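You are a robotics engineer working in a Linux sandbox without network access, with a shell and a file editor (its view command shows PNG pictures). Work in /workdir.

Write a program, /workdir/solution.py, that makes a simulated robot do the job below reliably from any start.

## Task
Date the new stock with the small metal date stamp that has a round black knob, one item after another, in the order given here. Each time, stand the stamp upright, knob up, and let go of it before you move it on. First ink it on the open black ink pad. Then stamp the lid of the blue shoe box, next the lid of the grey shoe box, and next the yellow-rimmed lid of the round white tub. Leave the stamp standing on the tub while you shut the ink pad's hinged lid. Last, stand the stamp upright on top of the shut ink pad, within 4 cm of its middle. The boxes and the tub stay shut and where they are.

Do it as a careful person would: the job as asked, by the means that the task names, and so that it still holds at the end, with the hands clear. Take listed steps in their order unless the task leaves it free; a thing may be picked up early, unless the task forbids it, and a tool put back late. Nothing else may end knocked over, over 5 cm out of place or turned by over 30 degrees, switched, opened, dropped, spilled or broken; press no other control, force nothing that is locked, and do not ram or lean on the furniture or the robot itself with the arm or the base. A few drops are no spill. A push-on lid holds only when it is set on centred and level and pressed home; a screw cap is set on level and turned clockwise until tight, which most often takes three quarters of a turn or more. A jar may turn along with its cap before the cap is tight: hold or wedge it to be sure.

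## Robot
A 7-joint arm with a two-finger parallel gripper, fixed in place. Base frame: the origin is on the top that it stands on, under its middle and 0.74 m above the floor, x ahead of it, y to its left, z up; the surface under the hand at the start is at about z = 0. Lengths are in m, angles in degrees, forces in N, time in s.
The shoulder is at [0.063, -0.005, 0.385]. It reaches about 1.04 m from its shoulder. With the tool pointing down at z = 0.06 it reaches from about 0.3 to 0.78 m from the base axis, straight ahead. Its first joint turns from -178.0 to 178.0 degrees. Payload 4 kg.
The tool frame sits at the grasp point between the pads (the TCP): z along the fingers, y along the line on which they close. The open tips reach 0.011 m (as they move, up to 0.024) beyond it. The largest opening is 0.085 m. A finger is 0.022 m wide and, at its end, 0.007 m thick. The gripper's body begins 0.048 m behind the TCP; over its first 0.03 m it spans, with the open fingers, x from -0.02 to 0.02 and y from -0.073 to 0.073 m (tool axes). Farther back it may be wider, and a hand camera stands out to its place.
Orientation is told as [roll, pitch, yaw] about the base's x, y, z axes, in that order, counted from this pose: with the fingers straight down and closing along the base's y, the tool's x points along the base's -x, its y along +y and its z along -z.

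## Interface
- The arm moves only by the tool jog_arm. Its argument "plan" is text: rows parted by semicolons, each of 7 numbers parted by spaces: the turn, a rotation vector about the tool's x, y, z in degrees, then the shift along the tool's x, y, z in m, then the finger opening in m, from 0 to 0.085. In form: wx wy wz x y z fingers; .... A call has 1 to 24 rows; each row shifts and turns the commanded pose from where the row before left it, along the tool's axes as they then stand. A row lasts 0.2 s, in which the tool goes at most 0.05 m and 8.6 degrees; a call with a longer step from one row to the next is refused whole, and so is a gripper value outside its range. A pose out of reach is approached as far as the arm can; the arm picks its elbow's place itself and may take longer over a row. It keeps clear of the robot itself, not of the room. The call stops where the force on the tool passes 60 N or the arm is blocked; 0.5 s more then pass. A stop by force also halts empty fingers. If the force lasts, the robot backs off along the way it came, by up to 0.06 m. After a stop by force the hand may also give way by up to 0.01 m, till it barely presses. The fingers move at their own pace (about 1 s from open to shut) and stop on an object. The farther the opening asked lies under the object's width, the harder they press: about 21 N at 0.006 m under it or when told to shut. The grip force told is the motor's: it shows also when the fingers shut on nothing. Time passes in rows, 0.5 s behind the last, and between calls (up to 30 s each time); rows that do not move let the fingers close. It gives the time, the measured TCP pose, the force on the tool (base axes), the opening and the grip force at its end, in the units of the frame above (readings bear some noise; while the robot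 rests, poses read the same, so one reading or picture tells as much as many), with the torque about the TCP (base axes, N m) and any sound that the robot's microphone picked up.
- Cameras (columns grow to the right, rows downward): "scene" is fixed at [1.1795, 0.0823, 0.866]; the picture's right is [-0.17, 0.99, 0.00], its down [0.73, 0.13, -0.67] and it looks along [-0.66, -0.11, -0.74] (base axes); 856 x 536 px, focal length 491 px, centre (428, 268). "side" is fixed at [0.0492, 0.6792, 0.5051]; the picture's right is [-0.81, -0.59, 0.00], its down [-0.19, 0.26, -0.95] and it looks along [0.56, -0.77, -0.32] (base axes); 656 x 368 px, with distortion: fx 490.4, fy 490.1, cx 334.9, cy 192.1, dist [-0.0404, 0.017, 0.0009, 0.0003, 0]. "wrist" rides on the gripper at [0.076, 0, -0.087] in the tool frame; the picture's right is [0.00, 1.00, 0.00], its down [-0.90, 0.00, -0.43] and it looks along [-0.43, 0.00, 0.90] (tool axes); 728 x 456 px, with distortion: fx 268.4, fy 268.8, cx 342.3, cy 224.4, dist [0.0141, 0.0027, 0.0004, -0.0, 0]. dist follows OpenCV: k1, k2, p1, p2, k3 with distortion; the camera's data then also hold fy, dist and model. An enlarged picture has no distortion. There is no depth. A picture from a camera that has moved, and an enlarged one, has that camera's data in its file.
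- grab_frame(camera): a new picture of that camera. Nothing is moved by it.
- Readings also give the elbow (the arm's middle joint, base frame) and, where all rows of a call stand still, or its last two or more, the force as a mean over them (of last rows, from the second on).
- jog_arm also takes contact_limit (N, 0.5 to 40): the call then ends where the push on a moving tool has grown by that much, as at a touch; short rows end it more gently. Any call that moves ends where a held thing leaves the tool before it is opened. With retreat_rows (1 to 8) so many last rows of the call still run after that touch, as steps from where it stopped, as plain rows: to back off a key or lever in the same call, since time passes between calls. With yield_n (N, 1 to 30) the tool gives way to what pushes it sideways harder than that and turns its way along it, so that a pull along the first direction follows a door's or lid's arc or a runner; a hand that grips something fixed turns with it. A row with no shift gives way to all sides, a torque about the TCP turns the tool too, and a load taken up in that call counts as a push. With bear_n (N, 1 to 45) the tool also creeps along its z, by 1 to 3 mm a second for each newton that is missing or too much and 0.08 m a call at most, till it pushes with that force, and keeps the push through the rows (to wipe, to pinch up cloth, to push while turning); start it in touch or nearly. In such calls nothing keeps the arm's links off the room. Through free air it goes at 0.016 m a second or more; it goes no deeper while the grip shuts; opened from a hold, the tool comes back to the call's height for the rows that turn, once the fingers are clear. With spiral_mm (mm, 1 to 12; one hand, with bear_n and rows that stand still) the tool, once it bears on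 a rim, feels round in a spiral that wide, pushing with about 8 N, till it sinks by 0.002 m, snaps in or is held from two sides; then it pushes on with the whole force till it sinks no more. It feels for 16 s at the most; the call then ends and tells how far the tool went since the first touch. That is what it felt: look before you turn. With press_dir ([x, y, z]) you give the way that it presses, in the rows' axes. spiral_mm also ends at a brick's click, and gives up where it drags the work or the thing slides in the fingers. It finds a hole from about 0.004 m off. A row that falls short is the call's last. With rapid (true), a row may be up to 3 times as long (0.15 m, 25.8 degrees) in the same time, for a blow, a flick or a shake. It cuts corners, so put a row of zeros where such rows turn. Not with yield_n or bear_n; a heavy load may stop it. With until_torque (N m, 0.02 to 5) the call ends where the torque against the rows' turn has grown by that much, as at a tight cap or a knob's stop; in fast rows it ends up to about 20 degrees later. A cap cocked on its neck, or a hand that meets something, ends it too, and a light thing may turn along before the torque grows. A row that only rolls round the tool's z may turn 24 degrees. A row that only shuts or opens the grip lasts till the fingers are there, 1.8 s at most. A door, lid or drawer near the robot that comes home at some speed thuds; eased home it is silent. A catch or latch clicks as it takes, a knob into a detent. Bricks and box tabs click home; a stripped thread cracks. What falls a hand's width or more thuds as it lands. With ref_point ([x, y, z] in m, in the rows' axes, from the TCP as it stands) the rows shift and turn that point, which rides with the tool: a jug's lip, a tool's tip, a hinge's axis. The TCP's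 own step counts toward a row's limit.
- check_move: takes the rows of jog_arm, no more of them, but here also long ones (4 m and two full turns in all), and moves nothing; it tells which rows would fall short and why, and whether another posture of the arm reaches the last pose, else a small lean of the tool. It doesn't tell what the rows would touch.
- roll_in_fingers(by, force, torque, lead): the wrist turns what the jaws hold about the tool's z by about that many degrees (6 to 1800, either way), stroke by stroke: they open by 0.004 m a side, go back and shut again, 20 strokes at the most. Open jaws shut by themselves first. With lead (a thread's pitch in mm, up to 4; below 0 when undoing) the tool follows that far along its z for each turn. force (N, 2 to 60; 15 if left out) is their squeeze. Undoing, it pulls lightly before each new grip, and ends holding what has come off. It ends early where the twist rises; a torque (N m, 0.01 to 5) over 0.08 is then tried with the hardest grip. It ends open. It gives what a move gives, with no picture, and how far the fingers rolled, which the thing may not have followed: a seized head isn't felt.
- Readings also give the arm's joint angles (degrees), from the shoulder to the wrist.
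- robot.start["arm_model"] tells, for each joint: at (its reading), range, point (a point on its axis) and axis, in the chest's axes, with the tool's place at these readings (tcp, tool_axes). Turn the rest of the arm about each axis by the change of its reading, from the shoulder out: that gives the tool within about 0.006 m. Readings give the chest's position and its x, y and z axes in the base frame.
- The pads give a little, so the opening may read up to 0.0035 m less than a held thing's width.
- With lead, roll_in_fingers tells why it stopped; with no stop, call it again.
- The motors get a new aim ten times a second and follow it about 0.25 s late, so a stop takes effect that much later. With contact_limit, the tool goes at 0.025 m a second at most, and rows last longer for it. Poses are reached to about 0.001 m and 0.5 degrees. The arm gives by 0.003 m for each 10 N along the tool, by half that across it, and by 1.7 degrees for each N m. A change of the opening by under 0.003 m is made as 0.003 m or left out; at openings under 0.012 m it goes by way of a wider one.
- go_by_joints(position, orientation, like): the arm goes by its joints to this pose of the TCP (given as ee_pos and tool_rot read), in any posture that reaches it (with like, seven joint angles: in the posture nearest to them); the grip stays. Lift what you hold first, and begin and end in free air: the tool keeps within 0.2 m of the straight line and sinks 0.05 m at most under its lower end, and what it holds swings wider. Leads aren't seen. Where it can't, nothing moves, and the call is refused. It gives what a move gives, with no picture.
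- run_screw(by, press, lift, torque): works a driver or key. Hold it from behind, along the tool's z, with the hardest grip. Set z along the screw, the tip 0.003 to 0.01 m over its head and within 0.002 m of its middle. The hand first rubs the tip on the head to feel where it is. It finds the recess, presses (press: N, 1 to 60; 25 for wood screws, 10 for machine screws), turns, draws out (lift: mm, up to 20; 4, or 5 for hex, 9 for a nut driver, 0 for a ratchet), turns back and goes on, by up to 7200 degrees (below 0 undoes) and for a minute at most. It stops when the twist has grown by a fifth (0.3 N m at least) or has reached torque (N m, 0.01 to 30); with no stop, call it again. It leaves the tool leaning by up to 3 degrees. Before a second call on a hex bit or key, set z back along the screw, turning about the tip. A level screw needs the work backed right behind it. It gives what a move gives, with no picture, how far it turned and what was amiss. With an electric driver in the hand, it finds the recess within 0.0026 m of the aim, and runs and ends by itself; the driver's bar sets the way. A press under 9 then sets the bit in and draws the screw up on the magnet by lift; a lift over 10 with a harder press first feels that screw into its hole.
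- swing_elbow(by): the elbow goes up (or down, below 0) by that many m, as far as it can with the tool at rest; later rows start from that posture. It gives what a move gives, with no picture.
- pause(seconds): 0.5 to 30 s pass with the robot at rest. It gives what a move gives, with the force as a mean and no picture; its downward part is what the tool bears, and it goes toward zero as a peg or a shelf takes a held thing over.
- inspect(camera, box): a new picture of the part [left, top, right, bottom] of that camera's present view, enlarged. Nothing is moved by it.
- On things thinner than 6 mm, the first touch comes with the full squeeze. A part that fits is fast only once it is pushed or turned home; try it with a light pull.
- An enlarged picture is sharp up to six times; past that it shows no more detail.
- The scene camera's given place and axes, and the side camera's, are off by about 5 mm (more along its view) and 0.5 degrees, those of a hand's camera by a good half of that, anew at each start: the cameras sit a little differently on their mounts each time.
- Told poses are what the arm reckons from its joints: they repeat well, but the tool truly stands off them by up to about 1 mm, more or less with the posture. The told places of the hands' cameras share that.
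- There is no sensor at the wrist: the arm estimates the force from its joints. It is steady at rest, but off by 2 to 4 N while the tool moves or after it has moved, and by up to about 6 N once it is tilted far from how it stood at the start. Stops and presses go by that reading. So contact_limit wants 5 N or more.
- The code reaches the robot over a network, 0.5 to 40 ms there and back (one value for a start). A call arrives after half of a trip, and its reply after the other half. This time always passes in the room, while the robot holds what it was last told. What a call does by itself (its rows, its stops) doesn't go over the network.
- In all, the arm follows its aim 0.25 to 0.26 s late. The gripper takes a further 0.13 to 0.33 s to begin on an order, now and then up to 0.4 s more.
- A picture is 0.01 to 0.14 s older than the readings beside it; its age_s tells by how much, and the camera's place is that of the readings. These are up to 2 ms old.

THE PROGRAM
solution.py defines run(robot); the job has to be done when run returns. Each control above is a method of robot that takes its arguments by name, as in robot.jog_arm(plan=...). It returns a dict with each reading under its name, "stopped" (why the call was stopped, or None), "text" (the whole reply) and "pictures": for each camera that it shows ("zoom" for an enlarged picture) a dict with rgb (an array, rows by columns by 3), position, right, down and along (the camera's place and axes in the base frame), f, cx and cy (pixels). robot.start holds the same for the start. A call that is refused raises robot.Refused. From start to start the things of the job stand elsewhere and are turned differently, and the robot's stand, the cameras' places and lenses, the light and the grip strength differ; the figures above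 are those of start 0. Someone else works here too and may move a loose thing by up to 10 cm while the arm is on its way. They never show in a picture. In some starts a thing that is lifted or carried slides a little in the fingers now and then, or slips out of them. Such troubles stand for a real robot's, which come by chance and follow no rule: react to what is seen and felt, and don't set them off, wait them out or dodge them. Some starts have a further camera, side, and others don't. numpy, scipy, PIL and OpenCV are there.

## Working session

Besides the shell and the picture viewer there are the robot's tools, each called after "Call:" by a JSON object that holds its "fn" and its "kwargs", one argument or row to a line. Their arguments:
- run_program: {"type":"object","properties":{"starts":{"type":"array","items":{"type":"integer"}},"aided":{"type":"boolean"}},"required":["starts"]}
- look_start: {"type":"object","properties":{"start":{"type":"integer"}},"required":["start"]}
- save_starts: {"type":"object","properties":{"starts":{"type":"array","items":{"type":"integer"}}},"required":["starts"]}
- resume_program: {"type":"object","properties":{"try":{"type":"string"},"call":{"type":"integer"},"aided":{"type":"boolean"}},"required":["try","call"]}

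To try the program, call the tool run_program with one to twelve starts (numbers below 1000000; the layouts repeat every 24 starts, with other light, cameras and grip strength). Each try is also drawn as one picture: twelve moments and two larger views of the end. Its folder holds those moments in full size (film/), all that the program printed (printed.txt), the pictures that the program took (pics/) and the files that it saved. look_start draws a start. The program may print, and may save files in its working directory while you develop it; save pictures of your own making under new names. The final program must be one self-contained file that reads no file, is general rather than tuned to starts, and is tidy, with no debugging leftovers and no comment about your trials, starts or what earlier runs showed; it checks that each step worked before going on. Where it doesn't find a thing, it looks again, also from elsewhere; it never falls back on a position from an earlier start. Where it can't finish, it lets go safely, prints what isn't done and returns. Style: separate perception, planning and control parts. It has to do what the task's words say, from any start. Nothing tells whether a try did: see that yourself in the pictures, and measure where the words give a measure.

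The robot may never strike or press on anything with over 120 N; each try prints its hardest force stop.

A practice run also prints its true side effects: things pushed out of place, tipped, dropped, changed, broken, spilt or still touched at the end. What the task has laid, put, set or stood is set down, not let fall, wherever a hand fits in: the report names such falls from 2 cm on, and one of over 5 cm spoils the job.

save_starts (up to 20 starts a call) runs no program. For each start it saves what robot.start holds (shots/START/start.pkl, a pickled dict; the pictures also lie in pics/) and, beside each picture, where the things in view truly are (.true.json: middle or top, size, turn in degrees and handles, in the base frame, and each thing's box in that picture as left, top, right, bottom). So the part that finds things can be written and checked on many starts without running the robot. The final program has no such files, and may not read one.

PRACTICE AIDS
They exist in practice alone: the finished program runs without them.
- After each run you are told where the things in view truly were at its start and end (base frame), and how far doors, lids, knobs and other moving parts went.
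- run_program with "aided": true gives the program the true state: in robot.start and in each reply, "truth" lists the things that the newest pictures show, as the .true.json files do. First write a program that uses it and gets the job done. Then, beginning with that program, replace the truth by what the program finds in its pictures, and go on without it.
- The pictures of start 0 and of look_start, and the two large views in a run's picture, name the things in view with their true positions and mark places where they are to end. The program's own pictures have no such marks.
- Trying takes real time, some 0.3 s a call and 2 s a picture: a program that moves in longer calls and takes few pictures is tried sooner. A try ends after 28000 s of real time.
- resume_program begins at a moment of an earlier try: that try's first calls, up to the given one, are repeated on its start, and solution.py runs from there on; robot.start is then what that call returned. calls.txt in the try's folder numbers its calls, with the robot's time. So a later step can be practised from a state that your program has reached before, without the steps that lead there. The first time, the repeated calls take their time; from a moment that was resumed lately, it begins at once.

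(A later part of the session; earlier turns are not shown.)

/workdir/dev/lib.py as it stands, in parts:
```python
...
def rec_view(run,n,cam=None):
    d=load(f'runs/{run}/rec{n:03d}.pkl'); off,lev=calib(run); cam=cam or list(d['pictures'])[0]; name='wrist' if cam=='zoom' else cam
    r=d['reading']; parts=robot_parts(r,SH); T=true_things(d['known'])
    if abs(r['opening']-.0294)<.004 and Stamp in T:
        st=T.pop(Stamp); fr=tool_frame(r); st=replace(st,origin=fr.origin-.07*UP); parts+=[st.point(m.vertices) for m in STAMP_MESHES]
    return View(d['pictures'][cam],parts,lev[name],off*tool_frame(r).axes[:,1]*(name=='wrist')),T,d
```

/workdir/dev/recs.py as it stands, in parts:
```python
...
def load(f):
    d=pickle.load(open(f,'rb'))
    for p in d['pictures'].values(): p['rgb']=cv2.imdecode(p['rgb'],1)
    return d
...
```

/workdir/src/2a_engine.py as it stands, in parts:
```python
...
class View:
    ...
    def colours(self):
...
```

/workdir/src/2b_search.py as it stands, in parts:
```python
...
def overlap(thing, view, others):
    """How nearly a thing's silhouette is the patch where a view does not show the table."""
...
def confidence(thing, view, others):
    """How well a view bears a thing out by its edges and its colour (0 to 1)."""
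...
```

```bash
cd /workdir; cat src/2a_engine.py; cat dev/tap.py dev/lg.sh dev/lib.py dev/ed.py; ls runs | tail -12
```

```text
# ======================================================================================
# Perception
# ======================================================================================


def block_mesh(low, high, spacing):
    return Mesh(corners(low, high), spacing)


def round_mesh(profile, spacing, sides=24):
    """A part turned about z, from its (radius, height) profile."""
    turns = turned("z", np.arange(sides) * 360.0 / sides)
    return Mesh(np.vstack([turns @ [radius, 0.0, height] for radius, height in profile]), spacing)


STAMP_MESHES = [
    block_mesh((-0.0234, -0.0125, 0.0043), (0.0234, 0.0125, 0.0356), 0.003),
    round_mesh([(0.0078, 0.036), (0.0068, 0.052)], 0.004, 16),
    round_mesh([(0.0040, 0.046), (0.0146, 0.0665), (0.0146, 0.0720), (0.0132, 0.0770),
                (0.0075, 0.0800), (0.001, STAMP_HEIGHT)], 0.004)]
TRAY_MESH = block_mesh((-PAD_HALF[0], -PAD_HALF[1], 0.0), (*PAD_HALF, PAD_TRAY_TOP), 0.005)
LID_MESH = block_mesh((-PAD_HALF[0], -2 * PAD_HALF[1], 0.0),
                      (PAD_HALF[0], 0.0, LID_THICKNESS), 0.005)
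BOX_MESHES = [block_mesh((-BOX_HALF[0], -BOX_HALF[1], 0.084), (*BOX_HALF, BOX_TOP), 0.015),
              block_mesh((-0.156, -0.096, 0.0), (0.156, 0.096, 0.090), 0.015)]
TUB_MESHES = [round_mesh([(TUB_RADIUS, 0.102), (TUB_RADIUS, TUB_TOP)], 0.008, 36),
              round_mesh([(0.048, 0.0), (0.055, 0.105)], 0.010, 36)]


def meshes_of(*things):
    """The things' convex parts, each with the frame that it is given in."""
    parts = []
    for thing in things:
        if isinstance(thing, Pad):
            parts += [(TRAY_MESH, thing), (LID_MESH, thing.lid())]
        else:
            meshes = {Stamp: STAMP_MESHES, Tub: TUB_MESHES}.get(type(thing), BOX_MESHES)
            parts += [(mesh, thing) for mesh in meshes]
    return parts


def hidden_by(parts, eye, points):
    hidden = np.zeros(len(points), bool)
    for mesh, frame in parts:
        hidden |= mesh.hides(frame.local(eye), frame.local(points))
    return hidden


@dataclass(frozen=True)
class Camera:
    position: np.ndarray
    axes: np.ndarray
    focal: np.ndarray
    centre: np.ndarray
    size: np.ndarray

    @staticmethod
    def of(picture, shift=0.0):
        return Camera(np.array(picture["position"]) + shift,
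                      np.column_stack([picture["right"], picture["down"], picture["along"]]),
                      np.array([picture["f"], picture.get("fy", picture["f"])]),
                      np.array([picture["cx"], picture["cy"]]) - 0.5,
                      np.array(picture["rgb"].shape[1::-1]))

    def depth(self, points):
        return (points - self.position) @ self.axes[:, 2]

    def project(self, points):
        local = (points - self.position) @ self.axes
        return self.centre + self.focal * local[..., :2] / np.maximum(local[..., 2:], 1e-3)

    def pixels_per_metre(self, point):
        return self.focal[0] / max(self.depth(point), 0.02)

    def box_around(self, point, radius):
        """The part of the picture that shows a point's surroundings, or None."""
        middle, half = self.project(point), radius * self.pixels_per_metre(point)
        if (middle < 0).any() or (middle > self.size).any():
            return None
        box = np.clip([middle - half, middle + half], 0, self.size)
        return box.round().astype(int).ravel().tolist()


def table_level(rgb):
    """How bright the red table shows in a picture; other colours are judged against it."""
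    red, green, blue = rgb.reshape(-1, 3).T.astype(float)
    levels = red[(red > 1.5 * green) & (red > 1.5 * blue) & (red > 40.0)]
    return float(np.median(levels)) if len(levels) > 500 else 140.0


class View:
    """A picture without distortion, its camera, and where the robot blocks the sight."""

    def __init__(self, picture, robot_parts, level, shift=0.0):
        self.camera = camera = Camera.of(picture, shift)
        self.project = camera.project
        self.level = level
        self.rgb = np.ascontiguousarray(picture["rgb"], np.uint8)
        if np.any(picture.get("dist", 0)):
            matrix = np.vstack([np.column_stack([np.diag(camera.focal), camera.centre]), UP])
            self.rgb = cv2.undistort(self.rgb, matrix, np.array(picture["dist"], float))
        self.free = np.zeros(self.rgb.shape[:2], np.uint8)
        self.free[5:-5, 5:-5] = 1
        self.paint(self.free, robot_parts, 0)
        self.edge_maps = {}

    def paint(self, image, parts, value):
        """Fill the silhouettes of convex parts, given by their corners."""
        for part in parts:
            if self.camera.depth(part).min() > 0.005:
                hull = cv2.convexHull(self.project(part).round().astype(np.int32))
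                cv2.fillConvexPoly(image, hull, value)

    def shows(self, points):
        return lookup(self.free, self.project(points)) > 0

    @cached_property
    def colours(self):
        smooth = cv2.GaussianBlur(self.rgb.astype(np.float32), (0, 0), 0.8)
        r, g, b = cv2.split(smooth / self.level + 0.01)
        brightness = np.maximum(np.maximum(r, g), b)
        red = (g < 0.62 * r) & (b < 0.66 * r) & (r > 0.25)
        blue = (b > 1.9 * r) & (g > 1.35 * r) & (b > 0.35)
        neutral = (g > 0.9 * r) & (g < 1.35 * r) & (b > 0.9 * r) & (b < 1.6 * r)
        return {"red": red, "blue": blue, "yellow": (b < 0.65 * g) & (g > 0.72 * r) & (g > 0.4),
                "grey": neutral & (brightness > 0.62) & (brightness < 1.4),
                "black": (brightness < 0.7) & ~red & ~blue,
                "dark": (brightness < 1.0) & ~red & ~blue}

    def edges(self, blur):
        """Edge strength (0 to 1) and doubled direction, as one complex number per pixel."""
        blur = 2.0 ** (round(2 * np.log2(max(blur, 0.7))) / 2)
        if blur not in self.edge_maps:
            smooth = cv2.GaussianBlur(np.log(self.rgb + np.float32(20.0)), (0, 0), blur)
            dx, dy = (cv2.Sobel(smooth, cv2.CV_32F, *order) * (blur / 8)
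                      for order in ((1, 0), (0, 1)))
            xx, yy, xy = (cv2.transform(product, np.ones((1, 3)) / 3)
                          for product in (dx * dx, dy * dy, dx * dy))
            strength = np.sqrt(xx + yy) + 1e-6
            self.edge_maps[blur] = ((xx - yy + 2j * xy) / (strength * (strength + 0.025))
                                    * self.free).astype(np.complex64)
        return self.edge_maps[blur]


def lookup(image, pixels):
    """The image's values at the nearest pixels; its border stands for all that is outside."""
    columns = np.clip(pixels[..., 0] + 0.5, 0, image.shape[1] - 1).astype(np.intp)
    rows = np.clip(pixels[..., 1] + 0.5, 0, image.shape[0] - 1).astype(np.intp)
    return image[rows, columns]


class Outline:
    """The edges that a thing would show in a view, as short weighted pieces."""

    def __init__(self, view, parts, others=()):
        self.view = view
        eye, pieces = view.camera.position, []
        for index, (mesh, frame) in enumerate(parts):
            points, steps = mesh.edges_seen_from(frame.local(eye))
            points, steps = frame.point(points), steps @ frame.axes.T
            seen = ~hidden_by(parts[:index] + parts[index + 1:], eye, points)
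            pieces.append((points[seen], steps[seen], np.full(seen.sum(), index)))
        self.points, steps, self.part = (np.concatenate(column) for column in zip(*pieces))
        self.pixels = view.project(self.points)
        along = view.project(self.points + steps / 2) - view.project(self.points - steps / 2)
        self.scale = view.camera.pixels_per_metre(self.points.mean(axis=0))
        self.normals = unit(along) @ [[0.0, 1.0], [-1.0, 0.0]]
        self.lengths = np.linalg.norm(along, axis=1) / self.scale
        self.in_sight = ~hidden_by(others, eye, self.points)
        self.facing = (self.normals @ [1.0, -1j]) ** 2

    def match(self, pixels, blur):
        """How well the picture's edges at these pixels run along the pieces (-1 to 1)."""
        return (lookup(self.view.edges(blur * self.scale), pixels) * self.facing).real

    def share_seen(self):
        return self.lengths @ (self.in_sight & self.view.shows(self.points)) / self.lengths.sum()

    def scores(self, shifts, blur):
        """The mean match, for each of several small shifts of the thing."""
        middle = self.points.mean(axis=0)
        moves = self.view.project(middle + shifts) - self.view.project(middle)
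        pixels = self.pixels + moves[:, None]
        weights = self.lengths * self.in_sight
        seen = lookup(self.view.free, pixels) @ weights
        return self.match(pixels, blur) @ weights / (0.75 * seen + 0.25 * self.lengths.sum())

    def pull(self, reach, blur):
        """For each piece: the gradient of its offset across the edge with its position,
        the offset to the edges nearby (m), and the weight that this finding deserves."""
        offsets = np.linspace(-2.5, 2.5, 21)[:, None] * reach
        match = self.match(self.pixels + (offsets * self.scale)[..., None] * self.normals, blur)
        votes = np.maximum(match, 0.0) ** 4 * np.exp(-0.5 * (offsets / reach) ** 2)
        total = votes.sum(axis=0) + 1e-9
        gradient = np.stack([((self.view.project(self.points + 1e-4 * axis) - self.pixels)
                              * self.normals).sum(axis=1) for axis in np.eye(3)], axis=1)
        weight = self.lengths * self.in_sight * total / (total + 0.2)
        return gradient / (1e-4 * self.scale), (votes * offsets).sum(axis=0) / total, weight


def refined(thing, view, give, others, grain):
    """Fit a thing's outline to a picture's edges. `give` tells how far it may plausibly be
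    off: along x, y and z (m), about them (degrees), and in a pad's lid angle."""
    give = np.r_[give[:3], np.radians(give[3:]), np.zeros(7 - len(give))]
    moved = np.zeros(7)
    for reach in grain * np.r_[np.geomspace(1.5, 0.5, 7), [0.5] * 3]:
        outline = Outline(view, meshes_of(thing), others)
        gradient, offset, weight = outline.pull(reach, max(grain, reach) / 2)
        swing = np.zeros(len(offset))
        if isinstance(thing, Pad):
            arms = outline.points - thing.lid().origin
            swing = np.cross(gradient, arms) @ thing.axes[:, 0] * (outline.part == 1)
        turn = np.cross(outline.points - thing.origin, gradient)
        rows = np.column_stack([gradient, turn, swing]) * give
        weighted = rows.T * weight / (0.02 * reach ** 2)
        step = np.linalg.solve(np.eye(7) + weighted @ rows, 1.5 * weighted @ offset - moved)
        moved, step = moved + step, step * give
        thing = replace(thing, origin=thing.origin + step[:3],
                        axes=Rotation.from_rotvec(step[3:6]).as_matrix() @ thing.axes)
        if isinstance(thing, Pad):
            thing = replace(thing, lid_angle=max(thing.lid_angle + np.degrees(step[6]), 0.0))
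    return thing


def level_shifts(radius, step):
    line = np.arange(-int(radius / step), int(radius / step) + 1) * step
    shifts = np.array(list(itertools.product(line, line, [0.0])))
    return shifts[np.linalg.norm(shifts, axis=1) <= radius]




import pickle, time
class Tap:
    """dev wrapper: logs calls and truth"""
    def __init__(s,robot):
        s.robot=robot; s.start=robot.start; s.Refused=robot.Refused; s.n=0; s.known={}; s.last=robot.start; s.f=open('log.txt','w'); s.t0=time.process_time(); s.pics=0
        s.note(robot.start,'start')
    def log(s,*a): print(*a,file=s.f,flush=True)
    def note(s,r,name):
        if 'ee_pos' in r: s.last=r
        for t in r.get('truth',[]):
            key=t['name']
            if key=='box lid':
                old=[k for k in s.known if k.startswith('box') and np.linalg.norm(np.subtract(s.known[k]['centre'],t['centre']))<0.2]
                key=old[0] if old else 'box%d'%sum(k.startswith('box') for k in s.known)
            elif key not in('date stamp','ink pad','ink pad lid','lid'): continue
            if key in s.known and key!='date stamp' and key!='ink pad lid' and np.linalg.norm(np.subtract(s.known[key]['centre'],t['centre']))>0.003:
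                for out in(print,s.log): out('MOVED',s.last['clock'],key,s.known[key]['centre'],t['centre'],s.known[key].get('yaw'),t.get('yaw'))
            s.known[key]=t
        if r.get('pictures'):
            s.pics+=1
            pics={k:dict(v,rgb=cv2.imencode('.jpg',v['rgb'],[1,97])[1]) for k,v in r['pictures'].items()}
            pickle.dump(dict(tag=name,pictures=pics,known=dict(s.known),reading={k:v for k,v in s.last.items() if k not in('pictures','truth')}),open('rec%03d.pkl'%s.n,'wb'))
    def __getattr__(s,name):
        f=getattr(s.robot,name)
        def call(**k):
            try: r=f(**k)
            except s.Refused as e: s.log('   REFUSED',name,str(e)[:300]); raise
            s.n+=1; s.note(r,name)
            if name=='check_move':
                if 'short' in r['text']: s.log('  ',s.n,'chk',r['text'][:170])
            elif 'ee_pos' in r:
                extra=[l for l in r['text'].split('\n') if l.split(':')[0] not in('clock','ee_pos','tool_rot','contact_force','ft_torque','opening','gripper_force','joint angles','elbow','chest position','chest axes','mean force',"joints allow a turn about the tool's z of")]
                s.log('  ',s.n,name[:3],r['clock'],r['ee_pos'],r['tool_rot'],r['opening'],np.round(r['joint angles']).astype(int).tolist(),np.round(r['contact_force']).astype(int).tolist(),r['stopped'] or '',str(extra)[:260] if extra else '')
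                if any(w in r['text'] for w in('leant','blocked','left the')): print('NOTE',s.n,r['clock'],str(extra)[:200])
            else: s.log('  ',s.n,name,k)
            return r
        return call
def brief(x,tap=None):
    if isinstance(x,Thing):
        out='%s(%s yaw %.0f'%(type(x).__name__,np.round(x.origin,3).tolist(),direction_of(x.axes[:,0]))
        if isinstance(x,Stamp): out+=' tilt %.0f dir %.0f'%(x.tilt,direction_of(x.axes[:,2]))
        if isinstance(x,Pad): out+=' lid %.0f'%x.lid_angle
        keys={Stamp:['date stamp'],Pad:['ink pad'],Tub:['lid']}.get(type(x),['box0','box1'])
        ts=[tap.known[k] for k in keys if k in tap.known] if tap else []
        if ts:
            c=x.point([0,0,.0405]) if isinstance(x,Stamp) else x.origin
            t=min(ts,key=lambda t:np.linalg.norm(c[:2]-t['centre'][:2]))
            out+=' ERR %s tyaw %s'%(np.round((c-t['centre'])*1000)[:3 if isinstance(x,Stamp) else 2].astype(int).tolist(),t.get('yaw'))
            if isinstance(x,Stamp): out+=' ttilt %s'%t.get('tilt')
            if isinstance(x,Pad) and 'ink pad lid' in tap.known: out+=' tlid %s'%tap.known['ink pad lid']['now']
        return out+')'
    if isinstance(x,np.ndarray): return str(np.round(x,3).tolist()) if x.size<8 else 'array%s'%(x.shape,)
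    if isinstance(x,(list,tuple)): return '['+', '.join(brief(y,tap) for y in x[:5])+']'
    if isinstance(x,float): return '%.3f'%x
    if isinstance(x,type): return x.__name__
    if isinstance(x,Move): return 'Move(%s %s %s)'%(brief(x.pose),brief(x.drag_to),x.on_target)
    if isinstance(x,(bool,int,str,type(None),np.bool_)): return str(x)
    return '..'
_run=run
def run(robot):
    tap=Tap(robot); count={}
    def trace(cls,name,loud=False,after=None):
        f=getattr(cls,name)
        def g(self,*a,**k):
            count[name]=count.get(name,0)+1; head='%s(%s)'%(name,', '.join(brief(x) for x in a if not callable(x) or isinstance(x,type)))
            if loud: tap.log('>>',head)
            t=time.process_time()
            try: r=f(self,*a,**k)
            except (Setback,Unfinished) as e:
                tap.log('<<',name,'RAISED',repr(e))
                if not getattr(e,'told',0): print('SETBACK',tap.n,tap.last['clock'],name,e); e.told=1
                raise
            tap.log('<<',head if not loud else name,'->',brief(r,tap),after(self) if after else '','%.1fs'%(time.process_time()-t)); return r
        setattr(cls,name,g)
    allthings=lambda s:'\n      '+'\n      '.join(brief(t,tap) for t in s.things.values())
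    for n in('take_stamp','put_stamp','drag_stamp','find','examine','recover','shut_pad','inspect_pad','go_home','set_down','withdraw'): trace(Job,n,True)
    for n in('still_there','travel_for'): trace(Job,n)
    for n in('measure','candidates','sight'): trace(Eyes,n)
    trace(Eyes,'discover',after=allthings); trace(Eyes,'review',after=allthings); trace(Eyes,'measure_lid',after=lambda s:brief(s.things[Pad],tap))
    if 'extra_traces' in globals(): extra_traces(trace,tap)
    _run(tap)
    print('calls',tap.n,'pics',tap.pics,'clock',tap.last['clock'],'cpu %.0f'%(time.process_time()-tap.t0),{k:count.get(k,0) for k in('take_stamp','put_stamp','drag_stamp','find','shut_pad','go_home')})
# usage: lg.sh run start-pattern nlines
grep -v -E '^      (Blue|Grey|Tub|Stamp|Pad)|<< review|grab_frame|<< sight|<< still_there.*True|<< discover' runs/$1/log.txt | awk -v p="$2" 'index($0,p){f=1} f' | sed -e 's/stopped in row [0-9]*: the force on the tool changed.*/TOUCH/' -e 's/, /,/g' | cut -c1-${W:-230} | head -${3:-60}
exec(open('dev/common.py').read())
for f in('src/1_basics.py','src/2a_engine.py','src/2b_search.py','src/3_planning.py','src/4_control.py','src/5_job.py','dev/vis.py'): exec(open(f).read())
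import re
np.set_printoptions(precision=3,suppress=True,linewidth=200)
def calls_before(run,prefix):
    out=[]; last=None
    for l in open(f'runs/{run}/log.txt'):
        m=re.match(r'\s+(\d+) (inspect|grab_frame)',l)
        if m: last=int(m.group(1))
        if l.startswith(prefix): out.append(last)
    return out
_cal={}
def calib(run):
    if run not in _cal:
        offs=[0.]; lev=None
        for f in sorted(glob.glob(f'runs/{run}/rec*.pkl'))[:6]:
            d=load(f)
            if lev is None: lev={k:table_level(p['rgb']) for k,p in d['pictures'].items()}
            if 'wrist' in d['pictures'] and d['reading']['opening']>.08: offs.append(camera_offset(View(d['pictures']['wrist'],(),lev['wrist']),tool_frame(d['reading']),d['reading']['opening']))
        _cal[run]=np.median(offs),lev
    return _cal[run]
def rec_view(run,n,cam=None):
    d=load(f'runs/{run}/rec{n:03d}.pkl'); off,lev=calib(run); cam=cam or list(d['pictures'])[0]; name='wrist' if cam=='zoom' else cam
    r=d['reading']; parts=robot_parts(r,SH); T=true_things(d['known'])
    if abs(r['opening']-.0294)<.004 and Stamp in T:
        st=T.pop(Stamp); fr=tool_frame(r); st=replace(st,origin=fr.origin-.07*UP); parts+=[st.point(m.vertices) for m in STAMP_MESHES]
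    return View(d['pictures'][cam],parts,lev[name],off*tool_frame(r).axes[:,1]*(name=='wrist')),T,d
def edit(p,pairs):
    p='/workdir/src/'+p; s=open(p).read()
    for a,b in pairs:
        if isinstance(a,tuple):
            assert s.count(a[0])==1,(p,a[0],s.count(a[0]))
            i=s.index(a[0]); j=s.index(a[1],i) if a[1] else len(s); s=s[:i]+b+s[j:]
        else:
            assert s.count(a)==1,(p,a,s.count(a)); s=s.replace(a,b)
    open(p,'w').write(s)
007_start1
008_start2
008_start3
008_start4
008_start5
008_start6
008_start7
008_start8
008_start9
009_start12
009_start3
009_start5
```

```bash
cd /workdir; grep -n -B6 -A3 "RAISED" runs/009_start5/log.txt | cut -c1-330 | head -70
```

```text
133-   51 go_ 86.9 [0.9718, -0.1289, 0.2901] [-16.8, 60.1, 154.6] 0.0292 [-9, 62, -1, 56, -67, 2, 59] [2, -2, -5]  
134-   52 go_ 88.9 [0.9802, -0.1194, 0.2729] [-16.6, 56.3, 157.7] 0.0292 [-10, 65, -1, 50, -32, 10, 26] [3, -2, -3]  
135-   53 go_ 91.1 [0.9742, -0.1499, 0.2474] [-9.7, 51.1, 160.0] 0.0292 [-10, 67, 0, 43, -6, 18, -1] [1, -1, -2]  
136-   54 go_ 93.2 [0.9635, -0.2195, 0.2398] [0.1, 50.1, 156.7] 0.0292 [-10, 70, 3, 37, 19, 26, -28] [1, -1, -3]  
137-   55 jog 94.1 [0.9668, -0.2186, 0.2196] [-0.1, 50.5, 156.6] 0.0292 [-9, 72, 4, 36, 19, 24, -29] [1, 0, -1]  
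138-   56 jog 95.0 [0.9618, -0.2201, 0.2013] [-0.2, 49.4, 156.9] 0.0292 [-10, 73, 3, 38, 19, 23, -28] [1, 0, -3]  
139:<< travel_for RAISED Setback('the hand was stopped on its way')
140:<< put_stamp RAISED Setback('the hand was stopped on its way')
141->> recover()
142-   57 jog 97.3 [0.9616, -0.2198, 0.241] [-0.2, 49.5, 156.9] 0.0292 [-10, 70, 2, 36, 19, 26, -26] [0, 0, -4]  
143-<< recover -> None  0.0s
--
239-<< sight(Tub) -> True  0.1s
240-   104 jog 164.2 [0.8697, 0.0193, 0.2302] [-1.1, 69.9, -179.7] 0.0292 [1, 58, 0, 91, 0, -39, 0] [2, -4, -3]  
241-   105 go_ 166.1 [0.976, 0.0236, 0.2238] [-1.1, 70.0, -179.2] 0.0292 [1, 68, 0, 63, 2, -22, -1] [3, -3, -4]  
242-   106 go_ 168.2 [1.0486, 0.0217, 0.2304] [0.3, 69.9, -178.4] 0.0292 [1, 79, 0, 36, 2, -4, -2] [2, -2, -5]  
243-   107 jog 169.2 [1.0517, 0.0207, 0.2122] [0.4, 70.6, -178.3] 0.0292 [1, 81, 0, 34, 2, -6, -2] [2, -4, -2]  
244-   108 jog 170.3 [1.0472, 0.0217, 0.1908] [-0.3, 69.5, -178.6] 0.0292 [1, 82, -1, 34, 3, -6, -2] [2, -4, -3]  
245:<< travel_for RAISED Setback('the hand was stopped on its way')
246:<< put_stamp RAISED Setback('the hand was stopped on its way')
247->> recover()
248-   109 jog 172.6 [1.0462, 0.021, 0.2304] [-0.3, 69.4, -178.6] 0.0292 [0, 78, -2, 37, 3, -4, -2] [2, -3, -4]  
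249-<< recover -> None  0.0s
```

```bash
cd /workdir; W=260 bash dev/lg.sh 009_start12 ">> shut_pad" 60
```

```text
>> shut_pad()
>> inspect_pad()
   90 go_ 141.4 [0.6697,-0.0335,0.2109] [0.0,17.5,176.7] 0.0521 [-4,41,-1,88,1,33,-1] [0,0,-1]  
   91 go_ 143.3 [0.4476,-0.034,0.1869] [0.1,0.2,175.1] 0.0521 [-6,29,-1,115,1,35,0] [2,0,0]  
<< travel_for(array(4,5)) -> [0.447,-0.034,0.187,-5.025,0.0]  0.0s
   92 inspect {'camera': 'wrist','box': [210,44,473,307]}
<< measure(Pad([0.454,-0.035,0.0] yaw -88 lid 109)) -> [0.826,Pad([0.452,-0.035,0.0] yaw -88 lid 110 ERR [-3,0] tyaw -88.0 tlid 110.1)]  0.5s
   93 inspect {'camera': 'wrist','box': [216,47,467,299]}
<< measure_lid() -> None Pad([0.452,-0.034,0.0] yaw -88 lid 110 ERR [-3,1] tyaw -88.0 tlid 110.1) 0.4s
<< inspect_pad -> None  0.9s
   94 go_ 145.8 [0.5046,-0.033,0.1684] [0.3,-5.1,-179.9] 0.0521 [-4,39,0,100,1,47,4] [0,-1,0]  
   95 go_ 147.2 [0.5514,-0.0303,0.1449] [0.0,-10.3,-175.0] 0.0521 [-3,49,0,84,2,58,6] [2,-1,0]  
<< travel_for([array(19,5),array(19,5),array(19,5),array(19,5),array(19,5)]) -> array(19,5)  0.0s
   96 inspect {'camera': 'wrist','box': [211,131,464,384]}
<< measure(Pad([0.452,-0.034,0.0] yaw -88 lid 110)) -> [0.230,Pad([0.453,-0.036,0.0] yaw -88 lid 109 ERR [-2,-1] tyaw -88.0 tlid 110.1)]  0.5s
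<< candidates(Pad([0.452,-0.034,0.0] yaw -88 lid 110),[..]) -> []  0.2s
>> find(Pad([0.452,-0.034,0.0] yaw -88 lid 110))
   98 jog 149.5 [0.5514,-0.0304,0.1453] [0.0,-10.2,-175.0] 0.0847 [-3,49,0,84,2,57,6] [2,-1,0]  
   99 go_ 151.2 [0.5038,-0.0337,0.258] [0.7,0.0,179.8] 0.0847 [-4,28,0,100,1,53,3] [2,0,-2]  
   100 go_ 152.8 [0.4289,-0.0327,0.3329] [0.0,10.0,174.8] 0.0847 [-5,7,0,115,0,48,0] [1,-1,-1]  
<< candidates(Pad([0.452,-0.034,0.0] yaw -88 lid 110),[..,..,..],6) -> [[0.701,Pad([0.451,-0.036,0.0] yaw -87 lid 109 ERR [-4,-1] tyaw -88.0 tlid 110.1)],[0.594,Pad([0.447,-0.033,0.0] yaw -86 lid 108 ERR [-8,2] tyaw -88.0 tlid 110.1)],[0.494,Pad([0.469,-0.041,
>> examine(Pad([0.451,-0.036,0.0] yaw -87 lid 109))
   104 go_ 158.2 [0.4416,-0.035,0.1718] [0.0,-0.1,174.9] 0.0847 [-5,31,1,117,-1,32,1] [-1,2,0]  
   105 inspect {'camera': 'wrist','box': [202,35,481,315]}
<< measure(Pad([0.451,-0.036,0.0] yaw -87 lid 109)) -> [0.821,Pad([0.452,-0.035,0.0] yaw -88 lid 110 ERR [-3,0] tyaw -88.0 tlid 110.1)]  0.5s
<< examine -> [0.821,Pad([0.452,-0.035,0.0] yaw -88 lid 110 ERR [-3,0] tyaw -88.0 tlid 110.1)]  0.6s
<< find -> None  4.2s
<< still_there(Pad) -> False  5.0s
<< shut_pad -> False  6.3s
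>> shut_pad()
>> inspect_pad()
   107 go_ 159.8 [0.4466,-0.0342,0.1866] [0.0,0.0,174.9] 0.0847 [-5,29,1,115,-1,36,1] [0,0,0]  
<< travel_for(array(4,5)) -> [0.446,-0.034,0.187,-5.043,0.0]  0.0s
   108 inspect {'camera': 'wrist','box': [210,43,473,307]}
<< measure(Pad([0.452,-0.035,0.0] yaw -88 lid 110)) -> [0.822,Pad([0.452,-0.035,0.0] yaw -88 lid 110 ERR [-3,0] tyaw -88.0 tlid 110.1)]  0.5s
   109 inspect {'camera': 'wrist','box': [216,46,468,298]}
<< measure_lid() -> None Pad([0.452,-0.035,0.0] yaw -88 lid 110 ERR [-3,0] tyaw -88.0 tlid 110.1) 0.3s
<< inspect_pad -> None  0.9s
   110 jog 161.9 [0.4468,-0.0342,0.1869] [0.0,0.0,174.9] 0.0521 [-5,29,1,115,-1,36,1] [0,0,0]  
   111 go_ 163.5 [0.5043,-0.0332,0.1683] [0.4,-5.2,-179.9] 0.0521 [-4,39,0,99,1,47,3] [0,0,0]  
   112 go_ 164.9 [0.5517,-0.0309,0.1448] [0.3,-9.9,-175.0] 0.0521 [-3,48,0,84,2,57,6] [1,1,0]  
<< travel_for([array(19,5),array(19,5),array(19,5),array(19,5),array(19,5)]) -> array(19,5)  0.0s
   113 inspect {'camera': 'wrist','box': [210,133,463,386]}
<< measure(Pad([0.452,-0.035,0.0] yaw -88 lid 110)) -> [0.250,Pad([0.453,-0.036,0.0] yaw -88 lid 109 ERR [-2,-1] tyaw -88.0 tlid 110.1)]  0.5s
<< candidates(Pad([0.452,-0.035,0.0] yaw -88 lid 110),[..]) -> [[0.263,Pad([0.452,-0.036,0.0] yaw -87 lid 110 ERR [-3,-1] tyaw -88.0 tlid 110.1)]]  0.2s
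   115 inspect {'camera': 'wrist','box': [211,133,464,386]}
<< measure(Pad([0.452,-0.036,0.0] yaw -87 lid 110)) -> [0.250,Pad([0.453,-0.036,0.0] yaw -87 lid 109 ERR [-2,-1] tyaw -88.0 tlid 110.1)]  0.5s
>> find(Pad([0.452,-0.035,0.0] yaw -88 lid 110))
   116 jog 167.6 [0.5516,-0.0309,0.1451] [0.1,-10.3,-175.0] 0.0847 [-3,49,-1,84,2,58,6] [0,1,0]  
   117 go_ 169.3 [0.5042,-0.0341,0.2575] [0.6,0.0,179.8] 0.0847 [-4,28,0,100,1,53,4] [0,0,-1]  
   118 go_ 171.0 [0.4292,-0.0325,0.3324] [0.1,10.1,175.0] 0.0847 [-5,7,0,115,0,48,0] [0,-1,0]  
<< candidates(Pad([0.452,-0.035,0.0] yaw -88 lid 110),[..,..,..],6) -> [[0.698,Pad([0.456,-0.034,0.0] yaw -88 lid 105 ERR [1,1] tyaw -88.0 tlid 110.1)],[0.605,Pad([0.447,-0.033,0.0] yaw -86 lid 108 ERR [-8,2] tyaw -88.0 tlid 110.1)],[0.494,Pad([0.469,-0.041,0.
>> examine(Pad([0.456,-0.034,0.0] yaw -88 lid 105))
   122 go_ 176.4 [0.4462,-0.0329,0.172] [0.0,-0.2,175.0] 0.0847 [-5,31,0,116,0,33,1] [1,0,0]  
   123 inspect {'camera': 'wrist','box': [202,34,482,314]}
<< measure(Pad([0.456,-0.034,0.0] yaw -88 lid 105)) -> [0.828,Pad([0.452,-0.035,0.0] yaw -88 lid 110 ERR [-3,0] tyaw -88.0 tlid 110.1)]  0.5s
<< examine -> [0.828,Pad([0.452,-0.035,0.0] yaw -88 lid 110 ERR [-3,0] tyaw -88.0 tlid 110.1)]  0.6s
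<< find -> None  4.3s
<< still_there(Pad) -> False  5.5s
<< shut_pad -> False  6.7s
```

```bash
cd /workdir; tail -40 runs/009_start3/log.txt | cut -c1-300
```

```text
   46 jog 68.4 [0.7748, -0.2742, 0.1899] [0.0, 14.7, 149.3] 0.0295 [-20, 65, 0, 38, 3, 62, -12] [0, -1, 1] stopped in row 8: the force on the tool changed by as much as was asked; the commanded pose now lies on the row's line, as far along as the tool got ["stopped in row 8: the force on the tool ch
   47 jog 69.7 [0.7747, -0.274, 0.1896] [0.0, 14.7, 149.3] 0.0524 [-20, 65, 0, 38, 3, 62, -12] [0, -1, 1]  
   48 jog 71.5 [0.7527, -0.2601, 0.2866] [0.0, 14.7, 149.3] 0.0524 [-20, 56, 0, 40, 3, 70, -12] [2, 0, -1]  
<< set_down -> None  0.0s
   49 inspect {'camera': 'wrist', 'box': [230, 95, 457, 322]}
<< measure(Stamp([0.774, -0.274, 0.12] yaw 40 tilt 0 dir -107)) -> [0.704, Stamp([0.773, -0.275, 0.12] yaw 43 tilt 0 dir -105 ERR [2, -2, 0] tyaw 44.0 ttilt 0)]  0.4s
<< sight(Stamp) -> True  0.4s
<< still_there(Stamp) -> True  0.4s
<< put_stamp -> True  0.8s
>> take_stamp(GreyBox)
   50 grab_frame {'camera': 'scene'}
<< review(scene) -> .. 
      BlueBox([0.774, -0.274, 0.0] yaw -180 ERR [4, -3] tyaw 180.0)
      GreyBox([0.353, -0.275, 0.0] yaw -0 ERR [3, -4] tyaw 180.0)
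      Tub([0.873, 0.114, 0.0] yaw 0 ERR [-1, 7] tyaw -64.0)
      Pad([0.456, -0.011, 0.0] yaw -152 lid 110 ERR [2, -4] tyaw -152.0 tlid 110.1)
      Stamp([0.773, -0.275, 0.12] yaw 43 tilt 0 dir -105 ERR [2, -2, 0] tyaw 44.0 ttilt 0) 0.1s
   51 go_ 75.1 [0.7417, -0.2703, 0.2779] [-3.1, 16.9, 174.7] 0.0524 [-26, 55, -1, 45, -9, 65, 23] [1, 0, 1]  
   52 go_ 77.6 [0.7336, -0.2888, 0.2812] [0.1, 24.9, -161.1] 0.0527 [-32, 53, -1, 51, -20, 61, 57] [0, -2, 0]  
<< travel_for(..) -> Move([0.773, -0.275, 0.19, 18.961, 25.0] None False)  0.5s
   53 inspect {'camera': 'wrist', 'box': [228, 95, 455, 321]}
<< measure(Stamp([0.773, -0.275, 0.12] yaw 43 tilt 0 dir -105)) -> [0.560, Stamp([0.774, -0.273, 0.12] yaw 43 tilt 0 dir -104 ERR [3, 0, 0] tyaw 44.0 ttilt 0)]  0.4s
<< sight(Stamp) -> True  0.4s
<< still_there(Stamp) -> True  0.4s
   54 jog 79.6 [0.7576, -0.2778, 0.2257] [0.0, 24.8, -161.1] 0.0524 [-30, 59, -2, 50, -20, 56, 57] [0, 0, 0]  
   55 jog 81.9 [0.7739, -0.2732, 0.1905] [-0.2, 25.3, -161.1] 0.0524 [-29, 63, -2, 47, -21, 54, 57] [0, -1, 0]  
   56 jog 83.5 [0.7738, -0.2731, 0.1905] [-0.2, 25.3, -161.1] 0.0292 [-29, 63, -2, 47, -21, 54, 57] [0, 0, 0]  
<< take_stamp -> None  1.0s
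>> put_stamp(GreyBox)
   57 jog 84.7 [0.7738, -0.2736, 0.235] [-0.2, 25.3, -161.1] 0.0292 [-29, 60, -2, 44, -20, 59, 55] [0, -1, 0]  
   58 go_ 86.8 [0.8402, -0.2195, 0.3131] [-15.1, 46.4, 169.9] 0.0292 [-26, 51, -2, 64, -49, 33, 57] [1, -2, -1]  
   59 go_ 89.1 [0.8035, -0.2569, 0.3418] [-33.3, 45.8, 126.0] 0.0292 [-24, 42, -2, 83, -78, 8, 57] [2, -1, 2]  
   REFUSED go_by_joints it found no way there; nothing moved
<< travel_for RAISED Setback('the arm cannot take the posture that was planned')
<< put_stamp RAISED Setback('the arm cannot take the posture that was planned')
>> recover()
   REFUSED jog_arm row 1 steps farther than a row can; nothing moved
>> withdraw()
>> put_stamp(None)
   REFUSED jog_arm row 1 steps farther than a row can; nothing moved
```

```bash
cd /workdir; cat dev/vis.py; cat dev/padrecs.py | head -40; cat > /tmp/v.py <<'E'
exec(open('dev/lib.py').read())
v,T,d=rec_view('009_start12',96)
cv2.imwrite('/tmp/a.png',cv2.cvtColor(np.hstack([v.rgb,np.dstack([v.colours['red']*255]*3).astype(np.uint8)]),cv2.COLOR_RGB2BGR))
print(overlap(T[Pad],v,[]),confidence(T[Pad],v,[]))
import pickle
s=pickle.load(open('shots/0/start.pkl','rb')); print(s['arm_model']['range'])
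E
OMP_NUM_THREADS=1 python3 /tmp/v.py
```

```text
def draw(view,thing,im=None,col=(0,255,0),parts=None):
    im=view.rgb[:,:,::-1].copy() if im is None else im
    o=Outline(view,parts or meshes_of(thing))
    for p,n,l in zip(o.pixels,o.normals,o.lengths):
        t=np.array([n[1],-n[0]])*l*o.scale*0.3
        cv2.line(im,tuple(((p-t)*16).astype(int)),tuple(((p+t)*16).astype(int)),col,1,cv2.LINE_AA,4)
    return im
def crop(view,im,P,half):
    u=view.project(P); h=int(view.camera.pixels_per_metre(P)*half)
    return cv2.getRectSubPix(im,(int(2*h),int(2*h)),tuple(map(float,u)))
def true_things(k):
    out={}
    def base(t): return np.array([*t['centre'][:2],0.]),turned('z',t['yaw'])
    t=k['date stamp']
    if t['tilt']<8: out[Stamp]=Stamp(np.array([*t['centre'][:2],t['foot_top_z'][0]]),turned('z',t['yaw']))
    out[Pad]=Pad(*base(k['ink pad']),k['ink pad lid']['now']); out[Tub]=Tub(*base(k['lid']))
    a,b=sorted((k['box0'],k['box1']),key=lambda t:np.linalg.norm(t['centre']-out[Tub].origin))
    out[BlueBox]=BlueBox(*base(a)); out[GreyBox]=GreyBox(*base(b))
    return out
SH=np.array([0.06,0,0.385])
def yawerr(a,b):
    e=direction_of(a.axes[:,0])-direction_of(b.axes[:,0])
    return float(wrapped(e) if isinstance(a,Pad) else 0 if isinstance(a,Tub) else wrapped(2*e)/2)
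exec(open('dev/common.py').read())
import re
def pad_calls(run):
    """call numbers of the inspect pictures that were used to measure the pad"""
    out=[]; last=None
    for l in open(f'runs/{run}/log.txt'):
        m=re.match(r'\s+(\d+) (inspect|grab_frame)',l)
        if m: last=int(m.group(1))
        if l.startswith('<< measure(Pad'): out.append(last)
    return out
if __name__=='__main__':
    ims=[]
    for run in sys.argv[1:]:
        seen=[]
        for n in pad_calls(run):
            d=load(f'runs/{run}/rec{n:03d}.pkl'); key=(np.round(d['reading']['ee_pos'],1).tolist(),round(d['known']['ink pad lid']['now']/10))
            if key in seen: continue
            seen.append(key); im=list(d['pictures'].values())[0]['rgb'][:,:,::-1].copy(); im=cv2.resize(im,(300,300*im.shape[0]//im.shape[1]))
            im=cv2.copyMakeBorder(im[:300],0,max(0,300-im.shape[0]),0,0,0); cv2.putText(im,f"{run[9:]}:{n} lid {d['known']['ink pad lid']['now']}",(4,16),0,.5,(0,255,255),1); ims.append(im)
    while len(ims)%6: ims.append(0*ims[0])
    cv2.imwrite('dev/s.png',np.vstack([np.hstack(ims[i:i+6]) for i in range(0,len(ims),6)]))
0.5061058344640434 0.08924827736095696
[[-175.0, 175.0], [-126.0, 126.0], [-175.0, 175.0], [2.0, 145.0], [-175.0, 175.0], [-117.0, 117.0], [-175.0, 175.0]]
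```

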